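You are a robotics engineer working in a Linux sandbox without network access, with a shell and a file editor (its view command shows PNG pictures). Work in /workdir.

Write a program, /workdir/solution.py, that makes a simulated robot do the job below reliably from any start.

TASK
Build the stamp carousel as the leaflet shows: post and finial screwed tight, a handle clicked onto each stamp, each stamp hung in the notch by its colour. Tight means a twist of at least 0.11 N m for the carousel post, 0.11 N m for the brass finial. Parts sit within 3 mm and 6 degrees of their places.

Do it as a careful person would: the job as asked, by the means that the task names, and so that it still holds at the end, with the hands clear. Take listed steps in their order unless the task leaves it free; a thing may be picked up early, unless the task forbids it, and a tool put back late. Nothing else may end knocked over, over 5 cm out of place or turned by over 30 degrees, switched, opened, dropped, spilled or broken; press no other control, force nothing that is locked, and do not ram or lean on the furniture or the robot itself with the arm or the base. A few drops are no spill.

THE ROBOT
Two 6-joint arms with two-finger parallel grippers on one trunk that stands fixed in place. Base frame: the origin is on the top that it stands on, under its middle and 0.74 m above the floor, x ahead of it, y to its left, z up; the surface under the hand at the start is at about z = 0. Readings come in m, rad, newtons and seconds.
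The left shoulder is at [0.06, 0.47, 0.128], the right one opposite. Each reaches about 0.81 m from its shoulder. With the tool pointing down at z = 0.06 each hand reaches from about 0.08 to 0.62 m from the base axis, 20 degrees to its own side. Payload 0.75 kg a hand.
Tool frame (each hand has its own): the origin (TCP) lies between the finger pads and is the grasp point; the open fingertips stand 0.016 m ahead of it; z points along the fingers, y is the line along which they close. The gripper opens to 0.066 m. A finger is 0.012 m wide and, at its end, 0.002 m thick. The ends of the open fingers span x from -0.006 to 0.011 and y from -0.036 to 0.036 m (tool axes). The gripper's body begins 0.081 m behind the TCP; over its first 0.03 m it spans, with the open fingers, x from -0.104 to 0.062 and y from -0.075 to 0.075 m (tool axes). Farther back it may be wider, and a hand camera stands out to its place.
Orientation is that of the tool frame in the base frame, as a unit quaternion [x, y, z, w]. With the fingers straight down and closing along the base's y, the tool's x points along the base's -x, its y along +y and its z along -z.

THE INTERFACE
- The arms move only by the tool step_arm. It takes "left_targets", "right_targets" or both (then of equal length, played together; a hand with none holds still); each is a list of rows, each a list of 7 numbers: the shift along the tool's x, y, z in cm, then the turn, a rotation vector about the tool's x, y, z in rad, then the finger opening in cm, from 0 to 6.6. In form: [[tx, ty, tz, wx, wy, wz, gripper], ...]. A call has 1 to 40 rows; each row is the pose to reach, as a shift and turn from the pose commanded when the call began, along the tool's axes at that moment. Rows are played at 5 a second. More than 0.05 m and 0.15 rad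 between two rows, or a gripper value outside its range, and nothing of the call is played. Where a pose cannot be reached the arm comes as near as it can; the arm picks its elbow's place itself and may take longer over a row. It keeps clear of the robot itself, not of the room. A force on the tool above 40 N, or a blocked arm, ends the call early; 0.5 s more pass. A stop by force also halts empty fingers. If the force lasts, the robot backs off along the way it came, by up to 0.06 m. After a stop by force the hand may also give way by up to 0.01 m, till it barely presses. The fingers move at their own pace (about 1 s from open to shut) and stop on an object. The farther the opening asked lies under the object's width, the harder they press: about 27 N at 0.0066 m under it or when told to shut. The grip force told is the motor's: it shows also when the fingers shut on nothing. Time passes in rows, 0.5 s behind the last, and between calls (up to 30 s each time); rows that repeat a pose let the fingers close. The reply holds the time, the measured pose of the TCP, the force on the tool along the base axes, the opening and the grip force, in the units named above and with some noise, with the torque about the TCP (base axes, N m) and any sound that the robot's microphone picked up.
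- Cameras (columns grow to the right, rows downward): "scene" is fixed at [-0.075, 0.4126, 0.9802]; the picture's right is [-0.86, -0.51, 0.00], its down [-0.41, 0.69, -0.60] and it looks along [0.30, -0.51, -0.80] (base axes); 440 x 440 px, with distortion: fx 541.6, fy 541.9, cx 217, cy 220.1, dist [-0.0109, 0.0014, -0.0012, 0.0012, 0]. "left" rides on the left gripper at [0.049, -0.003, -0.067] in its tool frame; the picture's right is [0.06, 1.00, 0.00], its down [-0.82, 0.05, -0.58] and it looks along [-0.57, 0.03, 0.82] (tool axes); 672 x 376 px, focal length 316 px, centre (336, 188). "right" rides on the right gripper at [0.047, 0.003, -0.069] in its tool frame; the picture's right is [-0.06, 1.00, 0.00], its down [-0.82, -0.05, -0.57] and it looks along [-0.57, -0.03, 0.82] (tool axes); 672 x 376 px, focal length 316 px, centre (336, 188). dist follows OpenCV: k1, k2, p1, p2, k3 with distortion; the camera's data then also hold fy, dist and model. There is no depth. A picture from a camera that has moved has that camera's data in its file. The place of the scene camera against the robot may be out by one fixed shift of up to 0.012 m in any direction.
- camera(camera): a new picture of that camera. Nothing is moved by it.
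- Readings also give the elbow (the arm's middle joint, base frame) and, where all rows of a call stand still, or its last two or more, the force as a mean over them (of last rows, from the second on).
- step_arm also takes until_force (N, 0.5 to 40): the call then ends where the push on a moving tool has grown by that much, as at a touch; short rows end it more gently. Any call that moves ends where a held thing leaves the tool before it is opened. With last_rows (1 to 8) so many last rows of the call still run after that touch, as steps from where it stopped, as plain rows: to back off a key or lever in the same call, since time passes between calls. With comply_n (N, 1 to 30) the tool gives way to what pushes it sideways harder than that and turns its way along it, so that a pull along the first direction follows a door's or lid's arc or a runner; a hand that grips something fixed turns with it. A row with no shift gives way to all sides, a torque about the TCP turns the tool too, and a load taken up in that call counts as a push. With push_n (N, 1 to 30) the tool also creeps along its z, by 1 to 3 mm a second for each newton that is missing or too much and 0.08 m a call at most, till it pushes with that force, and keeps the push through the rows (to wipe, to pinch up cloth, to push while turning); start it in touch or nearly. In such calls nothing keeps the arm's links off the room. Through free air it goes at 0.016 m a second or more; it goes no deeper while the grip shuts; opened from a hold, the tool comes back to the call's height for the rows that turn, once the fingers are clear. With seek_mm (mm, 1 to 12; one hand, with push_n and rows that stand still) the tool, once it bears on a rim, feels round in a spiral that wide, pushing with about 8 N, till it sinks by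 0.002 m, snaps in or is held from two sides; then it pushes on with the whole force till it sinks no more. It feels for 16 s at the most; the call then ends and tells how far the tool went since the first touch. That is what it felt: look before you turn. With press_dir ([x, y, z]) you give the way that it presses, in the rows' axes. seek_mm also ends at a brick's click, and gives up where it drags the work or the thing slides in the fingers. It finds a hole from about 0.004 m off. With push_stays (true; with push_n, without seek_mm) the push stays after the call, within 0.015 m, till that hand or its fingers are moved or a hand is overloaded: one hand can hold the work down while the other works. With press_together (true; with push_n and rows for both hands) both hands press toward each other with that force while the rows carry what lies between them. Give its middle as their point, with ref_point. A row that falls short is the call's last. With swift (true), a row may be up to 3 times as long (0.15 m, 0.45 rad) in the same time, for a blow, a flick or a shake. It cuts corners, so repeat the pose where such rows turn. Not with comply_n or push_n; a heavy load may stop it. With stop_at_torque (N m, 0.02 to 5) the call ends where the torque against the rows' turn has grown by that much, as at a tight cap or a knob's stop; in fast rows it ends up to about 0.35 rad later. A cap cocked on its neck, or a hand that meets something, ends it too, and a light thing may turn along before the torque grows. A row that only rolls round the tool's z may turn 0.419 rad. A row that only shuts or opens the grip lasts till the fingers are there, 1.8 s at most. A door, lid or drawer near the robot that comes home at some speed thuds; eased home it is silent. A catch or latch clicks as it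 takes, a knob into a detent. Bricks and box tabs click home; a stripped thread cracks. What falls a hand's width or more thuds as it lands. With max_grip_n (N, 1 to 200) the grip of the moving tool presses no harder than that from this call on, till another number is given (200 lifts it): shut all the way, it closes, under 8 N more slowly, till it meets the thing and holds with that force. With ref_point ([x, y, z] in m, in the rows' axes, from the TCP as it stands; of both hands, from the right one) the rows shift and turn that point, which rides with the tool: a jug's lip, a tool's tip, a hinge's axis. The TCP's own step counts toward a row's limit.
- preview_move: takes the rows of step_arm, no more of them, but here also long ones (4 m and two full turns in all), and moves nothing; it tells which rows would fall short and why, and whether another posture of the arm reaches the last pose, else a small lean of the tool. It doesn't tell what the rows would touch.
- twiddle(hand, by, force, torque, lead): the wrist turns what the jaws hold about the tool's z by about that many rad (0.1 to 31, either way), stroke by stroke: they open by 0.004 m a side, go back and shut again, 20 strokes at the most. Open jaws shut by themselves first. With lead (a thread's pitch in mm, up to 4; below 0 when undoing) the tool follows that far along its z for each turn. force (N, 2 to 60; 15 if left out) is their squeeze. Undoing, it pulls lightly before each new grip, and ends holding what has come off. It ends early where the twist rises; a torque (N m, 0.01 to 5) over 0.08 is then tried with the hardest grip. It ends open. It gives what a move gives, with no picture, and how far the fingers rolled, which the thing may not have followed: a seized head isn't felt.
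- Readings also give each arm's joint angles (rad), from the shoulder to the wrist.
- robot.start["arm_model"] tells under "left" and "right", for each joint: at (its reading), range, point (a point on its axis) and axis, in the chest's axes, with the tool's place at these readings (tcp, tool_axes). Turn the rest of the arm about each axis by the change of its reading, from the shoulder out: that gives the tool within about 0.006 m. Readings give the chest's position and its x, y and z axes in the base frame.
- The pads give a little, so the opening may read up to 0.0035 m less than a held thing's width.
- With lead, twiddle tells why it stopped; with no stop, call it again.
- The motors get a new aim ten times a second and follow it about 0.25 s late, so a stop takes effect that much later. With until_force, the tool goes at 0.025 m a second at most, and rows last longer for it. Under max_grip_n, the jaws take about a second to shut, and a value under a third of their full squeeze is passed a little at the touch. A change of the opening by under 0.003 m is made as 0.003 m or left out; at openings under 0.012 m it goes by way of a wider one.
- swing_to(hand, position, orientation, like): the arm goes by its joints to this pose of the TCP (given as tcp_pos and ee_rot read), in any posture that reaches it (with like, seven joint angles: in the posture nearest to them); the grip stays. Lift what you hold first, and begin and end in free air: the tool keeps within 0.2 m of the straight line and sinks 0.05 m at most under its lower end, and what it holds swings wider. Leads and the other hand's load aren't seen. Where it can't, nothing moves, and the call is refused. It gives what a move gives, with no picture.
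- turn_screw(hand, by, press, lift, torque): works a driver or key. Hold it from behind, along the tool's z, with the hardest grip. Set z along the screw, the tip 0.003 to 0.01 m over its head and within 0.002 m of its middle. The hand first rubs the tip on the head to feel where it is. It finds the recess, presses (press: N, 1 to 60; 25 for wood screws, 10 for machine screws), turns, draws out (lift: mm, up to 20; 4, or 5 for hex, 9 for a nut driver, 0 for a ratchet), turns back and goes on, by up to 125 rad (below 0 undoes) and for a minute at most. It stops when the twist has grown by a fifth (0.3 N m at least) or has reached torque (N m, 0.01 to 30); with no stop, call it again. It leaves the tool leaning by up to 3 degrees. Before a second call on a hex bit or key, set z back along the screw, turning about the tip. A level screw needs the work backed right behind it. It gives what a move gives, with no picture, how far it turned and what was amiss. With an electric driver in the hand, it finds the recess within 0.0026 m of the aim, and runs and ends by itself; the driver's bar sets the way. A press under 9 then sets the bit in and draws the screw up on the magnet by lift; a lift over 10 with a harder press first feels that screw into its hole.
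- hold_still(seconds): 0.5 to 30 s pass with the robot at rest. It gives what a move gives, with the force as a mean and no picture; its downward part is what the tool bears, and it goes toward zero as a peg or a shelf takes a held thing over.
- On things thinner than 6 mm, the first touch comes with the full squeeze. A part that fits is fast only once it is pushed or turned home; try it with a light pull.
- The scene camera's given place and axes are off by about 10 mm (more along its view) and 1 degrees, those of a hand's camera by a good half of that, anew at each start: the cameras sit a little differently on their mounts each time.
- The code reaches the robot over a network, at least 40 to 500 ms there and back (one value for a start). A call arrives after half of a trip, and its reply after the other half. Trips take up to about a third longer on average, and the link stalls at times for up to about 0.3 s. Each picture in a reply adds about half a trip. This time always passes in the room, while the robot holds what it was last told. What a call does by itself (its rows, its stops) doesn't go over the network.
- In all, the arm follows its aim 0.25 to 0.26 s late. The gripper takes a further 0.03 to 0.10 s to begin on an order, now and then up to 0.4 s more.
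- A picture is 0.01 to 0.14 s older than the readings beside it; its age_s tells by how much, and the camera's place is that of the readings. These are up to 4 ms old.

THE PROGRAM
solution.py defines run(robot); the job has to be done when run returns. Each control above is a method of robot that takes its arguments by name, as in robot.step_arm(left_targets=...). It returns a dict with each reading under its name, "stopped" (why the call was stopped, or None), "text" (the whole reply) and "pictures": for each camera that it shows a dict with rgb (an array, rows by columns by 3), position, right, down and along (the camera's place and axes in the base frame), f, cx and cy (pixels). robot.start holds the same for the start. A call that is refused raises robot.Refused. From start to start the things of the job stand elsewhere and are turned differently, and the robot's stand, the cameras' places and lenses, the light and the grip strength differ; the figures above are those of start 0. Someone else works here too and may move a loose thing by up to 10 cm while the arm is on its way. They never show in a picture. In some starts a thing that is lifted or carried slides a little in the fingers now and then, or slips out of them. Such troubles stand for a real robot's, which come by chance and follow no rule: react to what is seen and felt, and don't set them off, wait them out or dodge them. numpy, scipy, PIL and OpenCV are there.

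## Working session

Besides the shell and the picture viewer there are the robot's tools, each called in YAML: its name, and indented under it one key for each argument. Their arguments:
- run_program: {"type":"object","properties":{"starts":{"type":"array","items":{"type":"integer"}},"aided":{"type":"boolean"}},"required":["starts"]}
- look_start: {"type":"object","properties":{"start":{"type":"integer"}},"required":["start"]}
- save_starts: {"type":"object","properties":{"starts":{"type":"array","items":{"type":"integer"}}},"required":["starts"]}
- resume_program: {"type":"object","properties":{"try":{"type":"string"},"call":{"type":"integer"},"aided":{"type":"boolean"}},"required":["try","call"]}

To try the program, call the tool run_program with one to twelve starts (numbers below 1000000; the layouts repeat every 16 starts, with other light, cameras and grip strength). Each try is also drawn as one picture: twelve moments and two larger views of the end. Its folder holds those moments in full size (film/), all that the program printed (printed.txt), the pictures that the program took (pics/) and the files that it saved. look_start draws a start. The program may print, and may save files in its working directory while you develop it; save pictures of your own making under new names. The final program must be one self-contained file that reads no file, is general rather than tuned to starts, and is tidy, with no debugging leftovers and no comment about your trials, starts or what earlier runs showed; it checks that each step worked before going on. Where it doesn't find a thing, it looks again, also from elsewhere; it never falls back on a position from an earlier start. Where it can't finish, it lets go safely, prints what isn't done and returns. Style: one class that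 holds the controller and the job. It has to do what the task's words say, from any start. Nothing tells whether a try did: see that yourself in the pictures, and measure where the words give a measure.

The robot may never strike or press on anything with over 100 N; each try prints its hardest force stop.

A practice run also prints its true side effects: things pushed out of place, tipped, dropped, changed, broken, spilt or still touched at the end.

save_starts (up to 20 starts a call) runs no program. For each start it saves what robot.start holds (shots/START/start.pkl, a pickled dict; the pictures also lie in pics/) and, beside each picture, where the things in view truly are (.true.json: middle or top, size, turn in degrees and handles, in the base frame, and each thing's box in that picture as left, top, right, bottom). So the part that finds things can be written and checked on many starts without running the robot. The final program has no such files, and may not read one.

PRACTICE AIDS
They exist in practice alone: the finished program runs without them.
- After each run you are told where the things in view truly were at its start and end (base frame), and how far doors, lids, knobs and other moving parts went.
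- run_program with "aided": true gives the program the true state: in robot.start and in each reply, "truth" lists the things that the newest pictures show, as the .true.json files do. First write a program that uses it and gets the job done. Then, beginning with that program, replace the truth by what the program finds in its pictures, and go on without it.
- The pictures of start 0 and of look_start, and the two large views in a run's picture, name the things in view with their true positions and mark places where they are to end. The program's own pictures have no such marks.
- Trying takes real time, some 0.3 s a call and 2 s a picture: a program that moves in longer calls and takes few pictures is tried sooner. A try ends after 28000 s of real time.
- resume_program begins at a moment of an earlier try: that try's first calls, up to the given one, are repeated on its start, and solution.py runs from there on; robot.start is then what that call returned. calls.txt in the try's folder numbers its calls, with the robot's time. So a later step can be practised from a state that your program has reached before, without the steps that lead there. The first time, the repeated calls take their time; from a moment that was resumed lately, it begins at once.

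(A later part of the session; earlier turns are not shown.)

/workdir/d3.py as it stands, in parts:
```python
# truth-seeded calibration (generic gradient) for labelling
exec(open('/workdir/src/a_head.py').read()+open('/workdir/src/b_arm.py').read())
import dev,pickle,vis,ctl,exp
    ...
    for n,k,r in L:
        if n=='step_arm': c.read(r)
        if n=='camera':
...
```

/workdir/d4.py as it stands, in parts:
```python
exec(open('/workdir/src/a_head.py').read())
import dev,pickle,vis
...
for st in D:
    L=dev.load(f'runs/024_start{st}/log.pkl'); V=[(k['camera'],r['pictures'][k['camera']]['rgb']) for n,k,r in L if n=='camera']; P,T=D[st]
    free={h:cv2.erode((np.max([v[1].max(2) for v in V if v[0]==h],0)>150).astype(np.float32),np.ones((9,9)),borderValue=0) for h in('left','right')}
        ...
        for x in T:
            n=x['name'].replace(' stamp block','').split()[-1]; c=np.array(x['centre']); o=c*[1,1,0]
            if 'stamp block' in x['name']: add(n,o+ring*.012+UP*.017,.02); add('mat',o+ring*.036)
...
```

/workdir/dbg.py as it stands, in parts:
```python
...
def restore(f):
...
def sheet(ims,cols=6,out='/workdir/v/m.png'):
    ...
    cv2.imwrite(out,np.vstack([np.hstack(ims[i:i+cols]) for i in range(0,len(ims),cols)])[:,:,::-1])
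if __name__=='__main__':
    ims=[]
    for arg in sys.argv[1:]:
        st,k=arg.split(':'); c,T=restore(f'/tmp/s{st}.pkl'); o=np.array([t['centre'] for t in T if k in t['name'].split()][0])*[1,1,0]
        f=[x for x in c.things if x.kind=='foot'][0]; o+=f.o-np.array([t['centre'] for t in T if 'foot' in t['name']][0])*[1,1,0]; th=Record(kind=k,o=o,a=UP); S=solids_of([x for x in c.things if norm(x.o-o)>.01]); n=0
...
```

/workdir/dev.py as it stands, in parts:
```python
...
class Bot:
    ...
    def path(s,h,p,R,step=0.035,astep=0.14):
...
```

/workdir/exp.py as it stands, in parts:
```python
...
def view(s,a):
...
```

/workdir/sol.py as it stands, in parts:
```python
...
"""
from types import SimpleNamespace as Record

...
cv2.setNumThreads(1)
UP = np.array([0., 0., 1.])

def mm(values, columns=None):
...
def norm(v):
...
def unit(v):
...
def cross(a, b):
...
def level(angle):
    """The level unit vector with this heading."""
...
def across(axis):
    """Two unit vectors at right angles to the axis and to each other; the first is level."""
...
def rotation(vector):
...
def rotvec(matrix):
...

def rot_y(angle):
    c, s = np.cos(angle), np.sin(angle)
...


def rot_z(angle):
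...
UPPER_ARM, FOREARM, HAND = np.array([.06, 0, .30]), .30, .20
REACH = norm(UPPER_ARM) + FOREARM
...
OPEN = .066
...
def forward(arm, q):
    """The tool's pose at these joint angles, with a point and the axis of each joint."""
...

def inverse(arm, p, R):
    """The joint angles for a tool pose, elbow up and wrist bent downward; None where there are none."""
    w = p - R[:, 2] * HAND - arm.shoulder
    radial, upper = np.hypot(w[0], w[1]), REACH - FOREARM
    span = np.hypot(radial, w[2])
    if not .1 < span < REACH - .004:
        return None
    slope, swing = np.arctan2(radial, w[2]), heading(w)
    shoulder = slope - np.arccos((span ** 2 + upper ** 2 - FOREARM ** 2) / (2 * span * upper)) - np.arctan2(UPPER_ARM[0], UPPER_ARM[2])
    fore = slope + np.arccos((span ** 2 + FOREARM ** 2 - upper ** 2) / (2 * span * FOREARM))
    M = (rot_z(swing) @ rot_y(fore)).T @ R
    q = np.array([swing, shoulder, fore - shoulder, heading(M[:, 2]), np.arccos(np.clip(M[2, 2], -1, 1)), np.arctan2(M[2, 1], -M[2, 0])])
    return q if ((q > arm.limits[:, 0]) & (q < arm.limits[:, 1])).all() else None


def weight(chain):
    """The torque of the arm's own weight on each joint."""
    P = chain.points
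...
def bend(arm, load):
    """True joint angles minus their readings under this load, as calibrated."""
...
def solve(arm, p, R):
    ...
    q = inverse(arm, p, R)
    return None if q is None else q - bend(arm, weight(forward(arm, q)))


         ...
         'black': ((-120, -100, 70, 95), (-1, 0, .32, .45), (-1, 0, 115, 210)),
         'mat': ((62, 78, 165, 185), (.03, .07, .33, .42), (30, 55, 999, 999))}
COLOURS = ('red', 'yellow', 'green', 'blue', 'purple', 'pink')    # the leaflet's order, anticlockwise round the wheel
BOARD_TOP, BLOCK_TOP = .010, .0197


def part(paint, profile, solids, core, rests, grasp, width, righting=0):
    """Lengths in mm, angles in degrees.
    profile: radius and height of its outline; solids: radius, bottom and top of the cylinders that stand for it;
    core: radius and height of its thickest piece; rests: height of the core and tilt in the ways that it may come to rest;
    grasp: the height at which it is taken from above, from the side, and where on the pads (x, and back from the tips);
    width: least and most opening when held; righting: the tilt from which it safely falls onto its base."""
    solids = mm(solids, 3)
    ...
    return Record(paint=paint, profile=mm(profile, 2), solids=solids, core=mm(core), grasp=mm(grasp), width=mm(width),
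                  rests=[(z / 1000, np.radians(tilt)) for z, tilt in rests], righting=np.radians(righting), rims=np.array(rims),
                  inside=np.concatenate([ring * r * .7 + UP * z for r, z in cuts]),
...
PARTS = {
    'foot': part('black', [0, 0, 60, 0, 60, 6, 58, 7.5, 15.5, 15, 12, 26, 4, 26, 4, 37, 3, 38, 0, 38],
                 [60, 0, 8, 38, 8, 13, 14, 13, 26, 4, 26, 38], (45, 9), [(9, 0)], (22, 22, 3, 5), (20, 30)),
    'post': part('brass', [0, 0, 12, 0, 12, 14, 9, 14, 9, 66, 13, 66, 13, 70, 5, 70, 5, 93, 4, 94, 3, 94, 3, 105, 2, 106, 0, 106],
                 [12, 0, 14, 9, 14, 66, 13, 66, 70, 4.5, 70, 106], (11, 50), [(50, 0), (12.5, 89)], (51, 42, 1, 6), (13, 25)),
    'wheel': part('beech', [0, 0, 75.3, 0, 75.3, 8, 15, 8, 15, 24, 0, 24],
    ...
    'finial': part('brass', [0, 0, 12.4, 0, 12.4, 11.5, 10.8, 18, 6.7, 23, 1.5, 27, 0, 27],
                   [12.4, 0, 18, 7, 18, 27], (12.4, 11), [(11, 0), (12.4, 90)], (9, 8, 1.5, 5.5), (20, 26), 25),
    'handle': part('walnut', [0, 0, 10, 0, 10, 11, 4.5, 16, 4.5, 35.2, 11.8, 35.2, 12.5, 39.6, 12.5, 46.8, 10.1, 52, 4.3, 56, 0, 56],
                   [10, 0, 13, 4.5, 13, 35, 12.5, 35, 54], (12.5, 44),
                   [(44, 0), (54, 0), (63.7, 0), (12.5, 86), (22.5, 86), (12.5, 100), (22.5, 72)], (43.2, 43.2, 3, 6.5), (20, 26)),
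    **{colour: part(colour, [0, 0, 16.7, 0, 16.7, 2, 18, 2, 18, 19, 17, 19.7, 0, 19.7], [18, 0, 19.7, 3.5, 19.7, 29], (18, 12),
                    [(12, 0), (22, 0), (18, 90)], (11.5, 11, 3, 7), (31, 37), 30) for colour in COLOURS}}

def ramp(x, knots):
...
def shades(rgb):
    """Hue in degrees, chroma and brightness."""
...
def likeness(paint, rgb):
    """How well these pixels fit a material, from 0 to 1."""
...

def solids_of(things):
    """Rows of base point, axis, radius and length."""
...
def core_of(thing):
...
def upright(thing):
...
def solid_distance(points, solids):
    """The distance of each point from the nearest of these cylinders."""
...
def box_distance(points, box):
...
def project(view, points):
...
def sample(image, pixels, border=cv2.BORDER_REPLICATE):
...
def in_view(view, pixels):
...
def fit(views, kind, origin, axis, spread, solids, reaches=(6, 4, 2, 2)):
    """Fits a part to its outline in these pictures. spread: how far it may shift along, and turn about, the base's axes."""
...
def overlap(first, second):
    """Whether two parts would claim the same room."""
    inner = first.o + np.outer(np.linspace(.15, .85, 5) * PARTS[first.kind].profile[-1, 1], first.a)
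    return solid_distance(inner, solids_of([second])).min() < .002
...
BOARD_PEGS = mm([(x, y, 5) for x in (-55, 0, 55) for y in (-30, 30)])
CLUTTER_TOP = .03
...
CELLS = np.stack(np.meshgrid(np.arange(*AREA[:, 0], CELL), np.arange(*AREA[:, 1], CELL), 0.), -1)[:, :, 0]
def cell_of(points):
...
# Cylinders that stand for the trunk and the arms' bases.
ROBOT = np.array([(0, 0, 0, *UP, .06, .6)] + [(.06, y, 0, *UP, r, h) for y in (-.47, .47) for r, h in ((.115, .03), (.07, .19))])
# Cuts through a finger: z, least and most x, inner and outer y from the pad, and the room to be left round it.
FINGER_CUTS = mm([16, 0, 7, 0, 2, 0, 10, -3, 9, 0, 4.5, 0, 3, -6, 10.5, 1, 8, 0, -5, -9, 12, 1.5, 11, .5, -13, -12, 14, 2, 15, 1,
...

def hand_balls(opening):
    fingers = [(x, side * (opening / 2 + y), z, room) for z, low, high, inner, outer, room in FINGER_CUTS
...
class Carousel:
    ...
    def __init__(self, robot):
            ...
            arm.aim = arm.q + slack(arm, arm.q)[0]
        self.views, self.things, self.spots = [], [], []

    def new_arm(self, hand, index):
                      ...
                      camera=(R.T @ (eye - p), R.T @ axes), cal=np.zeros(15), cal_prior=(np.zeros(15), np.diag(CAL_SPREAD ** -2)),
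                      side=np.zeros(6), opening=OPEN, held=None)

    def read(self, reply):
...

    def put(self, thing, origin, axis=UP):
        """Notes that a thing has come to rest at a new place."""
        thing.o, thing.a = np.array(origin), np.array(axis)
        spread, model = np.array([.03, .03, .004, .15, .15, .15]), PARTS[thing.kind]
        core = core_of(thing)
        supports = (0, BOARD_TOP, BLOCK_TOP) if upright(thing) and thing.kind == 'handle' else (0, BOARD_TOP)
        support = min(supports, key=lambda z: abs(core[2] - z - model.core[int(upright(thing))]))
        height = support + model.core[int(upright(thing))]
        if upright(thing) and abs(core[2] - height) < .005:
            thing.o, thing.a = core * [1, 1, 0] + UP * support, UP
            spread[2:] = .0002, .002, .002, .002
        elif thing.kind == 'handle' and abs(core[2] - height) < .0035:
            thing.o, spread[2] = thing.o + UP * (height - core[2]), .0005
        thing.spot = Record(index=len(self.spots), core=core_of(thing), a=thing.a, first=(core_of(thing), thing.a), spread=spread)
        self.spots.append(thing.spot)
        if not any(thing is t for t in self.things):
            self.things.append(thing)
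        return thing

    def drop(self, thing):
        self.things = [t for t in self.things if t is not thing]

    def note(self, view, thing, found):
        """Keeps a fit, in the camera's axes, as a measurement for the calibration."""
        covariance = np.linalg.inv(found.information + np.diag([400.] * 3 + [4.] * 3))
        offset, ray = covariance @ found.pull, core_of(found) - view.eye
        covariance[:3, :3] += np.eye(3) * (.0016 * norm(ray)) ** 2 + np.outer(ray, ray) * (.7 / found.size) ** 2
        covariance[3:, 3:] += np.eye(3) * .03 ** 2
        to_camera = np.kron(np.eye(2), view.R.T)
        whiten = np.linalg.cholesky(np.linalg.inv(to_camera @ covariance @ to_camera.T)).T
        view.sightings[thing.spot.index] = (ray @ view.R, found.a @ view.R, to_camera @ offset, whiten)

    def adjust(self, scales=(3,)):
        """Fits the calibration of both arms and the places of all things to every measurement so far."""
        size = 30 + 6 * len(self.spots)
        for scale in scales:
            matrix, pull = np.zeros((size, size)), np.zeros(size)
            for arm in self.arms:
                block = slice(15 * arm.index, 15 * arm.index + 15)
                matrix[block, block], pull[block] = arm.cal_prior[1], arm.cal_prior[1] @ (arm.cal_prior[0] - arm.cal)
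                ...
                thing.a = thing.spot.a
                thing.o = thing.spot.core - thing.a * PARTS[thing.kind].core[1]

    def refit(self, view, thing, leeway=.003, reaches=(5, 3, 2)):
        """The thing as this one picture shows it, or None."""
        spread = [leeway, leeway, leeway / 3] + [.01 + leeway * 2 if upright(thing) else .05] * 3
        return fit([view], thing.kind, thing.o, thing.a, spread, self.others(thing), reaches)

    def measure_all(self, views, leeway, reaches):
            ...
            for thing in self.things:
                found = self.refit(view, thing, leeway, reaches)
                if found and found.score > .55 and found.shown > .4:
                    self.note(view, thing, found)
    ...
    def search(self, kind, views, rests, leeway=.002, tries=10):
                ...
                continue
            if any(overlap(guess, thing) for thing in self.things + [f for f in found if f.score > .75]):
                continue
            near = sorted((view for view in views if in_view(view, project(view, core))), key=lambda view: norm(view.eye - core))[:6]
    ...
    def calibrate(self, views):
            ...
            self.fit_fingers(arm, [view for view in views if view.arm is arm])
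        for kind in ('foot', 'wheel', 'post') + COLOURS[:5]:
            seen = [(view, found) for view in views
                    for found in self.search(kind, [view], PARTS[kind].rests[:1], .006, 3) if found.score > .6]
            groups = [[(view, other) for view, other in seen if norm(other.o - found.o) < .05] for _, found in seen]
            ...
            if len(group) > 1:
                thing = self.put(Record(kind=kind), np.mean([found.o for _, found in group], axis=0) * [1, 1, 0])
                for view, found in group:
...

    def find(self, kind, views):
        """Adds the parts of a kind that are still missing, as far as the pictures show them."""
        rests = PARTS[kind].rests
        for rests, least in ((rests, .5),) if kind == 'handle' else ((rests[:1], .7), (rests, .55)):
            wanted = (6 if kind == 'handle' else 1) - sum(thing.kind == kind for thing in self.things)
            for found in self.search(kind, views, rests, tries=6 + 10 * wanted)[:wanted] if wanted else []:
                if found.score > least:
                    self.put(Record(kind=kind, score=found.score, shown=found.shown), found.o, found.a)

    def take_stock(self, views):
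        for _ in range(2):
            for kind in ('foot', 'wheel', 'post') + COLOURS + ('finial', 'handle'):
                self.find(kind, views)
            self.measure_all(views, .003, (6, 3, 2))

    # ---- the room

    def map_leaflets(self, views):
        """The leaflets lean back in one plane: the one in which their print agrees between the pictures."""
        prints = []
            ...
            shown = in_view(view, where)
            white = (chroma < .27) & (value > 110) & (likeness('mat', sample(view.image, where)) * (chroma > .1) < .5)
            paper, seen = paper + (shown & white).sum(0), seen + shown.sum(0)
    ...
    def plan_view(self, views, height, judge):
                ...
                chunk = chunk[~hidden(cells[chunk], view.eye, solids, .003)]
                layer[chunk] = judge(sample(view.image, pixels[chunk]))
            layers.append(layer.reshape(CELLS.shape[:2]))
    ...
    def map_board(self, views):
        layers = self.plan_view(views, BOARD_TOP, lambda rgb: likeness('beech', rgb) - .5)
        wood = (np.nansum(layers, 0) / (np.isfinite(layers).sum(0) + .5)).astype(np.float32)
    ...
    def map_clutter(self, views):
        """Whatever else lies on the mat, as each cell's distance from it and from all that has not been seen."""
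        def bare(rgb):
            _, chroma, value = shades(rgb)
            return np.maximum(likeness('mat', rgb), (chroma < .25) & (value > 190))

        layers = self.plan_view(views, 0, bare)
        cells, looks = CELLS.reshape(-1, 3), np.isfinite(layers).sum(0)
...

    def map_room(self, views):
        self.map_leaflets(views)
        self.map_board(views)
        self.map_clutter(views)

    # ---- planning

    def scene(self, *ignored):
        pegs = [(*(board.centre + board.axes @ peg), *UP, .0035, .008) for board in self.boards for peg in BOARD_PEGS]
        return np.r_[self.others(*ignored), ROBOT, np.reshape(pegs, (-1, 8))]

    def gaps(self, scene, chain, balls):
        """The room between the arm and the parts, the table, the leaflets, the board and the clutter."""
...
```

View /workdir/v/m.png

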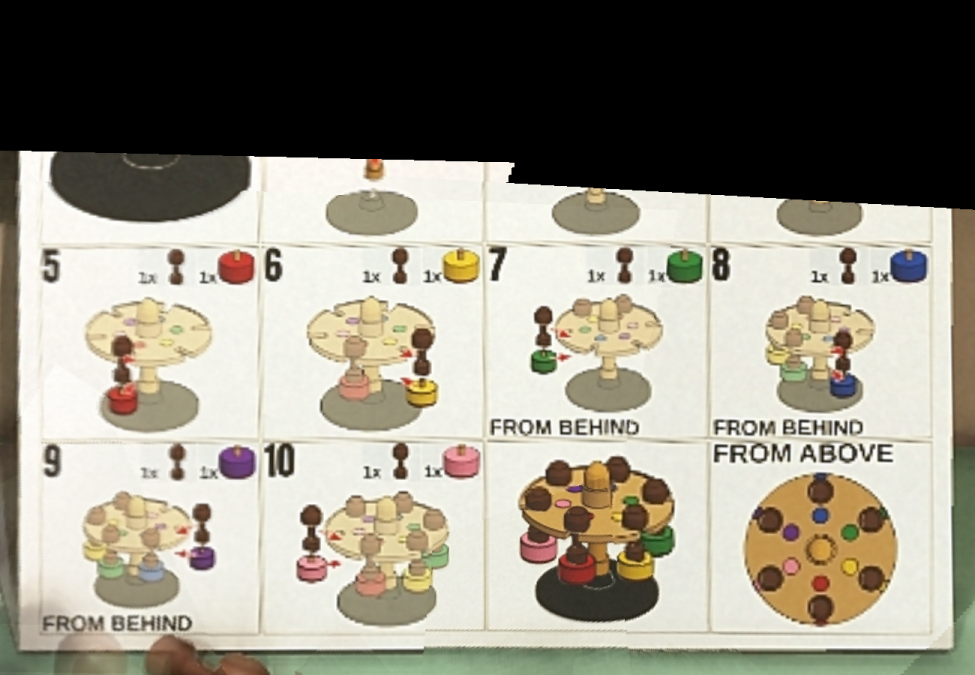

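```bash
cd /workdir; cp -r src src_old; python3 - <<'E'
import re
def sub(f,a,b,n=1):
    s=open(f).read(); assert a in s,(f,a); open(f,'w').write(s.replace(a,b) if n==0 else s.replace(a,b,n))
def between(f,a,b,new):
    s=open(f).read(); i=s.index(a); j=s.index(b,i) if b else len(s); open(f,'w').write(s[:i]+new+s[j:])
sub('src/a_head.py','from types import','from functools import lru_cache, partial\nfrom types import')
sub('src/a_head.py','UP = np.array([0., 0., 1.])','UP, FLAT = np.array([0., 0., 1.]), np.array([1., 1., 0.])')
sub('src/a_head.py','def rot_y(angle):','''def turning(first, second):
    """The least rotation that takes the first direction to the second."""
    normal = cross(first, second)
    return rotation(unit(normal if norm(normal) > 1e-6 else across(first)[0]) * np.arctan2(norm(normal), first @ second))


def rot_y(angle):''')
between('src/b_arm.py','def inverse','def weight','''def inverse(arm, p, R):
    """The joint angles for tool poses, elbow up and wrist bent downward; not a number where there are none."""
    x, y, z = (p - R[..., 2] * HAND - arm.shoulder).T
    radial, upper = np.hypot(x, y), REACH - FOREARM
    span = np.hypot(radial, z)
    span = np.where((span > .1) & (span < REACH - .004), span, np.nan)
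    slope, swing = np.arctan2(radial, z), np.arctan2(y, x)
    shoulder = slope - np.arccos((span ** 2 + upper ** 2 - FOREARM ** 2) / (2 * span * upper)) - np.arctan2(UPPER_ARM[0], UPPER_ARM[2])
    fore = slope + np.arccos((span ** 2 + FOREARM ** 2 - upper ** 2) / (2 * span * FOREARM))
    c, s, cf, sf = np.cos(swing), np.sin(swing), np.cos(fore), np.sin(fore)
    M = (np.array([[cf * c, -s, sf * c], [cf * s, c, sf * s], [-sf, 0 * c, cf]]).T @ R).T
    wrist = np.arctan2(M[2, 1], M[2, 0]), np.arccos(np.clip(M[2, 2], -1, 1)), np.arctan2(M[1, 2], -M[0, 2])
    q = np.array([swing, shoulder, fore - shoulder, *wrist]).T
    return np.where(((q > arm.limits[:, 0]) & (q < arm.limits[:, 1])).all(-1, keepdims=True), q, np.nan)


''')
sub('src/b_arm.py','''    return None if q is None else q - bend(arm, weight(forward(arm, q)))
''','''    return None if np.isnan(q[0]) else q - bend(arm, weight(forward(arm, q)))


def subdivide(arm, path, shift, turn):
    """The path after its first posture, with postures put in so that the tool's steps stay within these bounds."""
    steps = []
    for first, last in zip(path, path[1:]):
        chains = [forward(arm, q) for q in np.linspace(first, last, 9 if abs(last - first).max() > .15 else 2)]
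        need = max(max(norm(a.p - b.p) / shift, norm(rotvec(a.R.T @ b.R)) / turn) for a, b in zip(chains, chains[1:]))
        steps += list(np.linspace(first, last, int(need * (len(chains) - 1)) + 2)[1:])
    return steps
''')
f='src/c_parts.py'
sub(f,''',
         'mat': ((62, 78, 165, 185), (.03, .07, .33, .42), (30, 55, 999, 999))}''','}')
sub(f,'BOARD_TOP, BLOCK_TOP = .010, .0197','''BOARD_TOP, BLOCK_TOP = .010, .0197
# Heights above the table at which a part meets the pin that it goes onto, comes to rest on it, and ends when it is home.
FITS = {'post': mm([38, 31.2, 26]), 'wheel': mm([132, 96, 96]), 'finial': mm([132, 126.5, 120]), 'handle': mm([29, 20.7, 19.7])}
PITCH = {'post': .00125, 'finial': .001}
DOTS = mm([34.3, 8])                       # the radius of the ring of colour dots on the wheel, and of each dot
NOTCH = mm([59, 0, 66.8])                  # where the handle of a hung stamp stands, from the foot's middle''')
sub(f,', width, righting=0):',', width):')
sub(f,'; righting: the tilt from which it safely falls onto its base.','.')
sub(f,' righting=np.radians(righting),','')
sub(f,'(20, 26), 25)','(20, 26))'); sub(f,'(31, 37), 30)','(31, 37))')
sub(f,'(13, 25))','(16, 25))'); sub(f,"(43.2, 43.2, 3, 6.5), (20, 26))","(43.2, 43.2, 3, 6.5), (17, 27))")
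sub(f,'def solids_of(things):','''def bare(arm, rgb):
    """How well these pixels fit the mat, as this arm's camera shows it."""
    hue, chroma, _ = shades(rgb)
    return ramp((hue - arm.mat[0] + 180) % 360 - 180, (-45, -30, 45, 60)) * ramp(chroma / arm.mat[1], (.25, .45, 2, 2.6))


def solids_of(things):''')
f='src/d_vision.py'
sub(f,'np.linspace(.15, .85, 5)','np.linspace(.25, .75, 5)')
f='src/e_world.py'
between(f,'def hand_balls',None,'''@lru_cache(None)
def hand_balls(opening_mm):
    fingers = [(x, side * (opening_mm / 2000 + y), z, room) for z, low, high, inner, outer, room in FINGER_CUTS
               for side in (1, -1) for x, y in ((low, inner), (high, inner), (low, outer), ((low + high) / 2, outer), (high, outer))]
    return np.r_[fingers, HAND_BALLS]


def hold_of(kind, lean=0., skew=0., shallow=0.):
    """How a part sits in the hand, as its origin and axis in the tool's frame. The hand leans from that axis about the line of
    the pads, and is skewed about its own z."""
    top, side, x, back = PARTS[kind].grasp
    axis = rot_z(skew) @ rot_y(-lean) @ -UP
    height, x = (top, x) if abs(lean) < .3 else (side, .003)
    return Record(kind=kind, o=[x, 0, .016 - back + shallow] - axis * height, a=axis, lean=lean, skew=skew,
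                  price=1.2 * bool(shallow) + 4 * abs(skew))


def in_room(hold, chain):
    return Record(kind=hold.kind, o=chain.p + chain.R @ hold.o, a=chain.R @ hold.a)


def block_of(handle, colour):
    return Record(kind=colour, o=handle.o - handle.a * BLOCK_TOP, a=handle.a)


def bring(hold, origin, axis, R):
    """The tool's pose, turned the least from R, that has what it holds at this place."""
    R = turning(R @ hold.a, axis) @ R
    return origin - R @ hold.o, R


def upward(R):
    """The steepest way up between the pads."""
    return unit(UP - R[2, 1] * R[:, 1])


def strain(q, R):
    """How awkward and inexact these postures are."""
    return (5 * np.maximum(.75 - q[:, 2], 0) + 3 * np.maximum(q[:, 2] - 2.4, 0) + .15 * q[:, 3] ** 2 + 6 * np.maximum(.7 - q[:, 4], 0)
            + 1.2 * (1 + R[:, 2, 2]) + 3 * R[:, 2, 1] ** 2)
''')
sub(f,'(0, 0, 0, *UP, .06, .6)','(0, 0, 0, *UP, .08, .6)')
f='src/f_class.py'
sub(f,'''        self.views, self.things, self.spots = [], [], []
''','''        self.parts = [Record(kind=kind, o=np.array([.3, -.1, 0]), a=UP, known=False, spot=None, seat=None, block=None, done=False)
                      for kind in ('foot', 'post', 'wheel', 'finial') + COLOURS + ('handle',) * 6]
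        self.foot, self.post, self.wheel, self.finial = self.parts[:4]
        self.blocks, self.handles = self.parts[4:10], self.parts[10:]
        self.anchor, self.wheel_yaw = self.foot, 0.
        self.foot.seat = np.zeros(3)
        self.views, self.spots, self.leaflets, self.boards = [], [], [], []
        self.clutter = self.unknown = np.ones(CELLS.shape[:2], np.float32)
        self.least_gap = .0015

    @property
    def things(self):
        """The parts whose places are known."""
        return [thing for thing in self.parts if thing.known]
''')
sub(f,'opening=OPEN, held=None)','opening=OPEN, held=None, parked=False)')
f='src/g_see.py'
between(f,'    def put(self','    def note(','''    def put(self, thing, origin, axis=UP):
        """Notes that a thing has come to rest at a new place."""
        thing.o, thing.a, thing.known = np.array(origin), np.array(axis), True
        spread, model = np.array([.03, .03, .004, .15, .15, .15]), PARTS[thing.kind]
        core = core_of(thing)
        supports = (0, BOARD_TOP, BLOCK_TOP) if upright(thing) and thing.kind == 'handle' else (0, BOARD_TOP)
        support = min(supports if thing.seat is None else thing.seat[2:], key=lambda z: abs(core[2] - z - model.core[int(upright(thing))]))
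        height = support + model.core[int(upright(thing))]
        if upright(thing) and abs(core[2] - height) < .005:
            thing.o, thing.a = core * FLAT + UP * support, UP
            spread[2:] = .0002 + support / 50, .002, .002, .002
        elif thing.kind == 'handle' and abs(core[2] - height) < .0035:
            thing.o, spread[2] = thing.o + UP * (height - core[2]), .0005
        thing.spot = Record(index=len(self.spots), core=core_of(thing), a=thing.a, first=(core_of(thing), thing.a), spread=spread)
        self.spots.append(thing.spot)
        self.follow()
        return thing

    def forget(self, thing):
        thing.known, thing.spot = False, None
        self.follow()

    def follow(self):
        """Keeps the fitted parts with what they are fitted to."""
        for thing in self.parts:
            if thing.seat is not None and thing is not self.anchor:
                thing.o, thing.a = self.anchor.o * FLAT + rot_z(self.wheel_yaw) @ thing.seat, UP
                thing.known, thing.spot = self.anchor.known, None
            if thing.block:
                thing.block.o, thing.block.a = thing.o - thing.a * BLOCK_TOP, thing.a
                thing.block.known, thing.block.spot = thing.known, None

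    def missing(self):
        """The parts that have to be looked for."""
        elsewhere = [handle.block for handle in self.handles] + [arm.held.thing for arm in self.arms if arm.held]
        return [thing for thing in self.parts if not thing.known and (thing.seat is None or thing is self.anchor)
                and not any(thing is other for other in elsewhere)]

''')
sub(f,'''                thing.o = thing.spot.core - thing.a * PARTS[thing.kind].core[1]
''','''                thing.o = thing.spot.core - thing.a * PARTS[thing.kind].core[1]
        self.follow()
''')
sub(f,'''        return fit([view], thing.kind, thing.o, thing.a, spread, self.others(thing), reaches)
''','''        solids = np.r_[self.others(thing), solids_of(in_room(hold, view.chain) for hold in self.load(view.arm))]
        return fit([view], thing.kind, thing.o, thing.a, spread, solids, reaches)
''')
sub(f,'''                found = self.refit(view, thing, leeway, reaches)
''','''                found = thing.spot and self.refit(view, thing, leeway, reaches)
''')
sub(f,'''            if any(overlap(guess, thing) for thing in self.things + [f for f in found if f.score > .75]):
''','''            if any(overlap(guess, thing) for thing in self.things + [f for f in found if f.score > .75]) \\
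                    or any(box_distance(core[None], leaflet)[0] < 0 for leaflet in self.leaflets):
''')
sub(f,'''        for kind in ('foot', 'wheel', 'post') + COLOURS[:5]:
            seen = [(view, found) for view in views
                    for found in self.search(kind, [view], PARTS[kind].rests[:1], .006, 3) if found.score > .6]''','''        for thing in [self.foot, self.wheel, self.post] + self.blocks[:5]:
            seen = [(view, found) for view in views
                    for found in self.search(thing.kind, [view], PARTS[thing.kind].rests[:1], .006, 3) if found.score > .6]''')
sub(f,"thing = self.put(Record(kind=kind), np.mean([found.o for _, found in group], axis=0) * [1, 1, 0])","self.put(thing, np.mean([found.o for _, found in group], axis=0) * FLAT)")
between(f,'    def find(',None,'''    def find(self, kind, views):
        """Adds the parts of a kind that are missing, as far as the pictures show them."""
        rests = PARTS[kind].rests if kind != self.anchor.kind else [(self.anchor.seat[2] + PARTS[kind].core[1], 0)]
        for rests, least in ((rests, .5),) if kind == 'handle' else ((rests[:1], .7), (rests, .55)):
            wanted = [thing for thing in self.missing() if thing.kind == kind]
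            for thing, found in zip(wanted, self.search(kind, views, rests, tries=6 + 10 * len(wanted)) if wanted else []):
                if found.score > least:
                    self.put(thing, found.o, found.a)

    def take_stock(self, views):
        for kind in ('foot', 'wheel', 'post') + COLOURS + ('finial', 'handle'):
            self.find(kind, views)
        for handle in self.handles:
            for block in self.blocks:
                if handle.spot and block.spot and norm(core_of(block_of(handle, block.kind)) - core_of(block)) < .01:
                    handle.block = block
        self.follow()

''')
f='src/h_room.py'
sub(f,"white = (chroma < .27) & (value > 110) & (likeness('mat', sample(view.image, where)) * (chroma > .1) < .5)","white = (chroma < .27) & (value > 110) & (bare(view.arm, sample(view.image, where)) * (chroma > .6 * view.arm.mat[1]) < .5)")
sub(f,"    def map_leaflets(self, views):",'''    def learn_mat(self, arm, views):
        cells = [project(view, CELLS[::4, ::4].reshape(-1, 3)) for view in views]
        hue, chroma, _ = shades(np.concatenate([sample(view.image, p)[in_view(view, p)] for view, p in zip(views, cells)]))
        green = (abs(hue % 360 - 140) < 85) & (chroma > .05)
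        arm.mat = np.median(hue[green] % 360), np.median(chroma[green])

    def map_leaflets(self, views):''')
sub(f,"judge(sample(view.image, pixels[chunk]))","judge(view.arm, sample(view.image, pixels[chunk]))")
sub(f,"lambda rgb: likeness('beech', rgb) - .5","lambda _, rgb: likeness('beech', rgb) - .5")
sub(f,'''        def bare(rgb):
            _, chroma, value = shades(rgb)
            return np.maximum(likeness('mat', rgb), (chroma < .25) & (value > 190))

        layers = self.plan_view(views, 0, bare)''','''        def empty(arm, rgb):
            _, chroma, value = shades(rgb)
            return np.maximum(bare(arm, rgb), (chroma < .25) & (value > 190))

        layers = self.plan_view(views, 0, empty)''')
between(f,'    def map_room',None,'''    def map_room(self, views):
        self.calibrate(views)
        for arm in self.arms:
            self.learn_mat(arm, [view for view in views if view.arm is arm])
        self.map_leaflets(views)
        for _ in range(2):
            self.take_stock(views)
            self.measure_all(views, .003, (6, 3, 2))
        self.map_board(views)
        self.map_clutter(views)

''')
E
cat > src/i_plan.py <<'E'
    # ---- planning

    def scene(self, *ignored):
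        pegs = [(*(board.centre + board.axes @ peg), *UP, .0035, .008) for board in self.boards for peg in BOARD_PEGS]
        return np.r_[self.others(*ignored), ROBOT, np.reshape(pegs, (-1, 8))]

    def load(self, arm):
        """The parts in a hand, in the tool's frame."""
        hold = arm.held
        return [] if not hold else [hold, block_of(hold, hold.thing.block.kind)] if hold.thing.block else [hold]

    def gaps(self, scene, chain, balls):
        """The room between the arm and the parts, the table, the clutter, the leaflets and the board."""
        forearm = np.linspace(chain.points[2], chain.points[3], 8)
        points, radii = np.r_[chain.p + balls[:, :3] @ chain.R.T, forearm], np.r_[balls[:, 3], [.04] * 8]
        low = (points[:, 2] - radii).min()
        tops = np.maximum(scene[:, 2], scene[:, 2] + scene[:, 5] * scene[:, 7]) + scene[:, 6] * np.hypot(scene[:, 3], scene[:, 4])
        found = [solid_distance(points, scene[tops > low - .03]), 1.5 * points[:, 2],
                 np.hypot(sample(self.clutter, cell_of(points)), np.maximum(points[:, 2] - CLUTTER_TOP, 0))]
        return np.array([(distance - radii).min() for distance in found + [box_distance(points, box) for box in self.leaflets + self.boards]])

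    def crowding(self, scene, chain, opening):
        gaps = self.gaps(scene, chain, hand_balls(round(opening * 1000)))
        return np.inf if gaps.min() < self.least_gap else 3 * (np.maximum(1 - gaps / .008, 0) ** 2).sum()

    def best_grip(self, arm, hold, place, scene, bound=np.inf, via=UP * .035, toward=0 * UP):
        """The best pose in which the hand has this hold on a part at this place, or None. The arm must also reach the pose shifted
        by via, and the camera is to look toward the given direction."""
        _, first = bring(hold, place.o, place.a, np.eye(3))
        R = Rotation.from_rotvec(np.outer(np.arange(36) * np.pi / 18, place.a)).as_matrix() @ first
        p = place.o - R @ hold.o
        q, shifted = inverse(arm, p, R), inverse(arm, p + via, R)
        costs = hold.price + (strain(q, R) + strain(shifted, R)) / 2 + .06 * abs(q[:, 5] - arm.q[5]) + norm(toward) + R[..., 0] @ toward
        usable = (R[:, 2, 2] < -.35) & (abs(R[:, 2, 1]) < .6) & (np.minimum(q, shifted)[:, 4] > .35) & (abs(q[:, 5]) < 2.8)
        costs, best = np.where(usable & np.isfinite(costs), costs, np.inf), None
        for i in np.argsort(costs):
            for play, price in ((.013, 0), (.006, .7)):
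                if costs[i] + price < bound:
                    opening = PARTS[hold.kind].width[1] + play + .01 * abs(hold.skew)
                    cost = costs[i] + price + self.crowding(scene, forward(arm, q[i]), opening)
                    if cost < bound:
                        best, bound = Record(arm=arm, hold=hold, place=place, p=p[i], R=R[i], opening=opening, cost=cost), cost
        return best

    def top_grip(self, thing, bound=np.inf):
        return self.best_grip(self.right, hold_of(thing.kind), thing, self.scene(thing, thing.block), bound)

    def free_places(self, kind, height, standing, scene):
        """Ways for a part to stand or lie on the mat with room round it, each with a price for how well they suit the right arm."""
        cells = CELLS[::5, ::5].reshape(-1, 3)
        room = np.min([solid_distance(cells + UP * .005, scene), sample(self.unknown, cell_of(cells))]
                      + [box_distance(cells, box) for box in self.boards + self.leaflets], axis=0) - max(PARTS[kind].core[0] - .018, 0)
        from_foot, reach = norm(cells - self.foot.o * FLAT), norm(cells[:, :2] - self.right.shoulder[:2])
        prices = (3 * np.maximum(1 - room / .06, 0) ** 2 + 25 * np.maximum(reach - .46, 0) + 25 * np.maximum(.24 - reach, 0)
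                  + 30 * np.maximum(.17 - from_foot, 0) + 20 * np.maximum(.2 - norm(cells), 0) + 2 * norm(cells - [.28, -.12, 0]))
        usable = (room > (.028 if standing else .04)) & (from_foot > .125) & (reach < .66) & (cells[:, 0] > .1)
        chosen, places, model = np.zeros((0, 3)), [], PARTS[kind]
        for i in np.argsort(prices):
            if usable[i] and len(chosen) < 50 and (norm(chosen - cells[i]) > .035).all():
                chosen = np.r_[chosen, cells[i:i + 1]]
                if standing:
                    poses, leans = [(cells[i] + UP * height, UP)], [0]
                else:
                    tilt, leans = np.radians(96) if height else [tilt for _, tilt in model.rests if tilt][0], np.radians([52, -52])
                    axes = [level(yaw) * np.sin(tilt) + UP * np.cos(tilt) for yaw in np.arange(8) * np.pi / 4]
                    poses = [(cells[i] + UP * max(model.core[0], .0125) - axis * (model.core[1] - [.015, .015, 0]), axis) for axis in axes]
                for origin, axis in poses:
                    place = Record(kind=kind, o=origin, a=axis)
                    grips = [self.best_grip(self.right, hold_of(kind, lean), place, scene, 3) for lean in leans]
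                    place.price = prices[i] + min([grip.cost for grip in grips if grip] + [7])
                    places.append(place)
        return sorted(places, key=lambda place: place.price)

    def best_place(self, arm, hold, places, scene, bound=14.):
        best = None
        for place in places:
            grip = place.price < bound and self.best_grip(arm, hold, place, scene, bound - place.price)
            if grip:
                grip.cost += place.price
                best, bound = grip, grip.cost
        return best

    def best_move(self, things):
        """The cheapest way to take one of these like things and set it down where the right arm can go on with it: the grip,
        and the places that are free for it. None if there is no way."""
        kind, height, options = things[0].kind, BLOCK_TOP if things[0].block else 0, []
        for thing in things:
            scene = self.scene(thing, thing.block)
            holds = ([(lean, 0, 0) for lean in (0, 15, -15, 28, -28, 40, -40)] if upright(thing) else
                     [(lean * sign, skew, shallow) for lean in (45, 52, 59, 66, 78, 90, 105, 120) for sign in (1, -1)
                      for skew in (0, .35, -.35) for shallow in (0, .003)])
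            for arm in self.arms:
                for lean, skew, shallow in holds:
                    grip = self.best_grip(arm, hold_of(kind, np.radians(lean), skew, shallow), thing, scene, 16)
                    if grip:
                        cost = grip.cost + .5 * (arm is self.left)
                        options += [(cost, grip, True)] * (abs(lean) < 70) + [(cost + 4, grip, False)] * (not upright(thing))
        scene = self.scene(*things, things[0].block) if len(things) == 1 else self.scene()
        places, prices, best, bound = {}, {}, None, np.inf
        for cost, grip, standing in sorted(options, key=lambda option: option[0]):
            if cost + .6 >= bound:
                break
            if standing not in places:
                places[standing] = self.free_places(kind, height, standing, scene)
            key = grip.arm.name, grip.hold.lean, standing
            if key not in prices:
                place = self.best_place(grip.arm, hold_of(kind, grip.hold.lean), places[standing], scene, min(14, bound - cost))
                prices[key] = place.cost if place else np.inf
            if cost + prices[key] < bound:
                best, bound = (grip, standing), cost + prices[key]
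        return best

E
cat > p1.py <<'E'
import build,sys,time,dev,pickle
from sol import *
np.set_printoptions(precision=2,suppress=True,linewidth=200)
def surveyed(st):
    L=dev.load(f'runs/024_start{st}/log.pkl')
    class R: start=L[0][2]
    c=Carousel(R); V=[]; T={}
    for n,k,r in L:
        if n=='step_arm': c.read(r)
        if n=='camera':
            R.camera=lambda camera:r; V.append(c.snap(getattr(c,k['camera'])))
            for t in r['truth']: T[t['name'],tuple(t['centre'])]=t
    return c,V,list(T.values())
def kind(t): return t['name'].replace(' stamp block','').split()[-1]
def compare(c,T):
    out=[];M=[]
    for t in T:
        k=kind(t)
        if k not in PARTS or 'letter' in t['name']: continue
        h=.0145 if k in COLOURS else PARTS[k].profile[-1,1]/2
        E=[(x.o+x.a*h-t['centre'],x) for x in c.things if x.kind==k]
        if not E: out.append(k+' MISSING'); continue
        e,x=min(E,key=lambda e:norm(e[0])); M.append((e,np.array(t['centre']),x))
    G=[m for m in M if norm(m[0])<.02]; A=lambda p:np.array([[1,0,-p[1],p[0]],[0,1,p[0],p[1]]])
    g=np.linalg.lstsq(np.concatenate([A(m[1]) for m in G]),np.concatenate([m[0][:2] for m in G]),rcond=None)[0]
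    for e,p,x in M:
        d=norm(e[:2]-A(p)@g)*1e3
        if d>1.3 or abs(e[2])>.0015: out.append(f"{x.kind[:3]} {d:.1f} z{e[2]*1e3:+.1f}")
    print('  ',g*1e3,' '.join(out))
if __name__=='__main__':
  for st in map(int,sys.argv[1:]):
    c,V,T=surveyed(st); t0=time.time(); c.map_room(V)
    print(st,round(time.time()-t0,1),[(round(float(b.centre[1]-b.half[1]),3),round(float(b.centre[1]+b.half[1]),3)) for b in c.leaflets],[np.round(a.mat,2).tolist() for a in c.arms],len(c.missing()),end=''); compare(c,T)
    pickle.dump(({k:v for k,v in vars(c).items() if k!='robot'},T),open(f'/tmp/s{st}.pkl','wb'))
E
cat > d7.py <<'E'
from dbg import *
import time
def show(g): return f"{g.arm.name[0]}({g.place.o[0]:.2f},{g.place.o[1]:.2f},a{g.place.a[2]:.1f})c{g.cost:.1f}"
for st in map(int,sys.argv[1:]):
    c,T=restore(f'/tmp/s{st}.pkl'); t0=time.time(); out=[]
    def move(things):
        for c.least_gap in (.0015,-.001):
            m=c.best_move(things)
            if m: break
        if not m: out.append(f'\n   NO MOVE {[(t.kind,t.o,t.a) for t in things]}\n'); return False
        g,s=m; t=g.place; sc=c.scene(t); p=c.best_place(g.arm,hold_of(t.kind,g.hold.lean),c.free_places(t.kind,0,s,sc),sc)
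        out.append(f'{t.kind[:3]} l{np.degrees(g.hold.lean):.0f}'+('!'*(c.least_gap<0))+(f'p{g.hold.price:.1f}' if g.hold.price else '')+(f' {show(g)}>{show(p)}' if g.cost+p.cost>4.5 else '')+('' if s else ' LIE')+';'); t.o,t.a=p.place.o,p.place.a; c.least_gap=.0015; return True
    for t in list(c.things):
        if (t.kind in COLOURS and norm(t.o-c.foot.o)<.12) or (t.kind=='handle' and norm((core_of(t)-c.foot.o)[:2])<.155): move([t])
    for t,z in((c.post,.026),(c.wheel,.096),(c.finial,.12)):
        if not c.top_grip(t,2.5): move([t])
        t.o=c.foot.o+UP*z
    for b in c.blocks:
        for i in range(4):
            if c.best_grip(c.right,hold_of('handle'),Record(o=b.o+UP*BLOCK_TOP,a=UP),c.scene(b),1.5) or not move([b]): break
        for i in range(4):
            H=[h for h in c.handles if h.known]; G=[g for g in (c.top_grip(h,3) for h in H if upright(h)) if g]
            if G: c.forget(G[0].place); break
            if not move(H): break
        c.forget(b)
    print(st,f'{time.time()-t0:.0f}s',*out)
E
bash pp.sh p1.py; bash pp.sh d7.py
```

```text
0 6.7 [(-0.605, -0.467), (-0.38, 0.046), (0.19, 0.7)] [[117.66000366210938, 0.11999999731779099], [118.18000030517578, 0.11999999731779099]] 0   [ 4.81  1.47 -6.03 -2.06] han 2.0 z+0.9
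1 7.4 [(-0.603, -0.498), (-0.405, 0.018), (0.195, 0.702)] [[105.0999984741211, 0.1599999964237213], [108.23999786376953, 0.1599999964237213]] 0   [ 1.1   1.69 -1.01  0.36] whe 1.6 z+0.0
2 6.3 [(-0.604, -0.508), (-0.362, 0.061), (0.238, 0.7)] [[81.45999908447266, 0.20000000298023224], [83.5, 0.18000000715255737]] 0   [ 0.02 -0.51 -4.59  2.09] 
3 6.7 [(-0.603, -0.474), (-0.36, 0.066), (0.24, 0.702)] [[99.0199966430664, 0.14000000059604645], [86.80999755859375, 0.1599999964237213]] 0   [-2.45 -1.21 -3.4   0.98] 
4 7.7 [(-0.603, -0.483), (-0.357, 0.069), (0.246, 0.702)] [[93.0199966430664, 0.20999999344348907], [102.83999633789062, 0.17000000178813934]] 0   [10.57  0.52  3.04  2.05] 
5 7.6 [(-0.602, -0.488), (-0.356, 0.073), (0.247, 0.703)] [[93.69999694824219, 0.14000000059604645], [90.26000213623047, 0.15000000596046448]] 0   [-2.84  0.    3.1   3.18] 
6 7.0 [(-0.602, -0.536), (-0.314, -0.11), (-0.032, 0.109), (0.244, 0.703)] [[66.43000030517578, 0.1899999976158142], [76.0999984741211, 0.14000000059604645]] 0   [ 6.22 -0.26 -4.38  0.07] 
7 7.0 [(-0.604, -0.472), (-0.358, 0.068), (0.158, 0.701)] [[82.9000015258789, 0.17000000178813934], [109.86000061035156, 0.1599999964237213]] 0   [-3.06 -0.17 -0.85 -0.62] 
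8 6.6 [(-0.605, -0.035), (0.097, 0.7)] [[110.77999877929688, 0.1899999976158142], [112.22000122070312, 0.20000000298023224]] 0   [ 1.51  1.37 -9.23  0.51] han 0.8 z-1.5
9 6.9 [(-0.604, -0.481), (-0.358, 0.065), (0.242, 0.701)] [[97.81999969482422, 0.14000000059604645], [115.7699966430664, 0.15000000596046448]] 0   [-1.13 -1.78  0.77 -1.6 ] 
10 6.6 [(-0.603, 0.702)] [[143.25, 0.17000000178813934], [140.6699981689453, 0.18000000715255737]] 0   [-2.4  -0.86 -0.14 -0.68] pin 222.9 z-2.3
11 7.1 [(-0.603, -0.474), (-0.357, 0.069), (0.24, 0.702)] [[97.19999694824219, 0.1899999976158142], [95.5999984741211, 0.17000000178813934]] 0   [  1.8    2.4  -10.11  -0.22] han 0.9 z+1.5
0 20s han l-52; yel l15; han l-15; han l52; han l-66; pur l0; han l52p1.2 r(0.37,0.03,a0.0)c4.8>r(0.32,-0.33,a1.0)c0.9; pin l0; han l78p1.2 LIE; han l52;
1 30s han l-90 LIE; han l-28; han l40; gre l15; han l-59; blu l28; han l52p1.2; han l90 LIE; han l45; han l-90 LIE; han l52;
2 15s han l-90 LIE; red l-15; han l-28; han l40; han l52; han l-66; han l-45; pin l0; han l-66p1.2;
3 25s red l15; han l52; yel l15; han l-66; han l-66p1.4; han l-90 LIE; han l45; han l120!p2.6 r(0.48,-0.01,a-0.2)c8.9>r(0.10,-0.15,a0.1)c1.1 LIE; han l52; han l90!p1.2 r(0.51,-0.00,a-0.2)c9.8>r(0.16,-0.20,a0.1)c0.7 LIE; han l52;
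4 13s han l52; red l15; yel l15; han l-28; han l52; han l52; han l-66p1.4; pin l40; han l-59;
5 9s pur l0; han l-52; red l15; yel l15; han l-28; gre l28; han l40; han l-52; han l52; han l45;
6 20s han l-90 LIE; han l-66; red l15; han l-45; gre l15; han l-66; blu l40; han l-66p1.2; han l-66; han l-59;
7 27s gre l0; red l0; han l-28; han l40; han l-45; han l90 LIE; han l-52; han l-105p1.4 LIE; han l52; han l-90p1.2 LIE; han l-45;
8 12s red l0; han l-15; han l-52; han l45; han l45; han l52p1.4;
9 16s han l-66; fin l15; red l28; yel l15; han l-15; blu l-15; han l-52; han l52p1.4; han l-105 LIE; han l-59;
10 13s han l-66p1.2; han l-28; han l-59; han l-45; pur l0; han l78 LIE; han l52; pin l45p1.4; 
   NO MOVE [('handle', array([0.53, 0.05, 0.01]), array([-0.06, -1.  ,  0.07]))]

11 11s han l-66; han l45; han l-59; blu l40; han l-66; han l-66p1.4; han l-66;
```

```bash
cd /workdir; export OMP_NUM_THREADS=1; cat > d8.py <<'E'
from dbg import *
ims=[]
for st in (10,6,7,8,0):
    c,T=restore(f'/tmp/s{st}.pkl'); b=c.leaflets[0]; o=b.centre-b.axes@[.1,b.centre[1],.13]
    g=o+np.linspace(.5,-.55,700)[None,:,None]*b.axes[:,1]+np.linspace(.2,-.02,147)[:,None,None]*b.axes[:,2]
    A=np.array([np.where(in_view(v,project(v,g))[...,None],sample(v.image,project(v,g)).astype('f'),np.nan) for v in c.views])
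    im=np.nan_to_num(np.nanmedian(A,0)).astype(np.uint8); n=np.isfinite(A[...,0]).sum(0)
    L=np.log(A+6); X=np.stack([L[...,0]-(L[...,1]+L[...,2])/2,(L[...,1]-L[...,2])*.866],-1)
    M=np.array([[v.arm.mat[1]*np.cos(np.radians(v.arm.mat[0])),v.arm.mat[1]*np.sin(np.radians(v.arm.mat[0]))] for v in c.views])
    D=np.nan_to_num(np.nanmedian(X-M[:,None,None],0)); ims+=[im,np.clip(np.dstack([128+D[...,0]*600,128+D[...,1]*600,n*30]),0,255).astype(np.uint8)]
sheet(ims,2)
E
python3 d8.py 2>&1 | grep -v -i warn | tail -3
```

```text
  im=np.nan_to_num(np.nanmedian(A,0)).astype(np.uint8); n=np.isfinite(A[...,0]).sum(0)
  D=np.nan_to_num(np.nanmedian(X-M[:,None,None],0)); ims+=[im,np.clip(np.dstack([128+D[...,0]*600,128+D[...,1]*600,n*30]),0,255).astype(np.uint8)]
```

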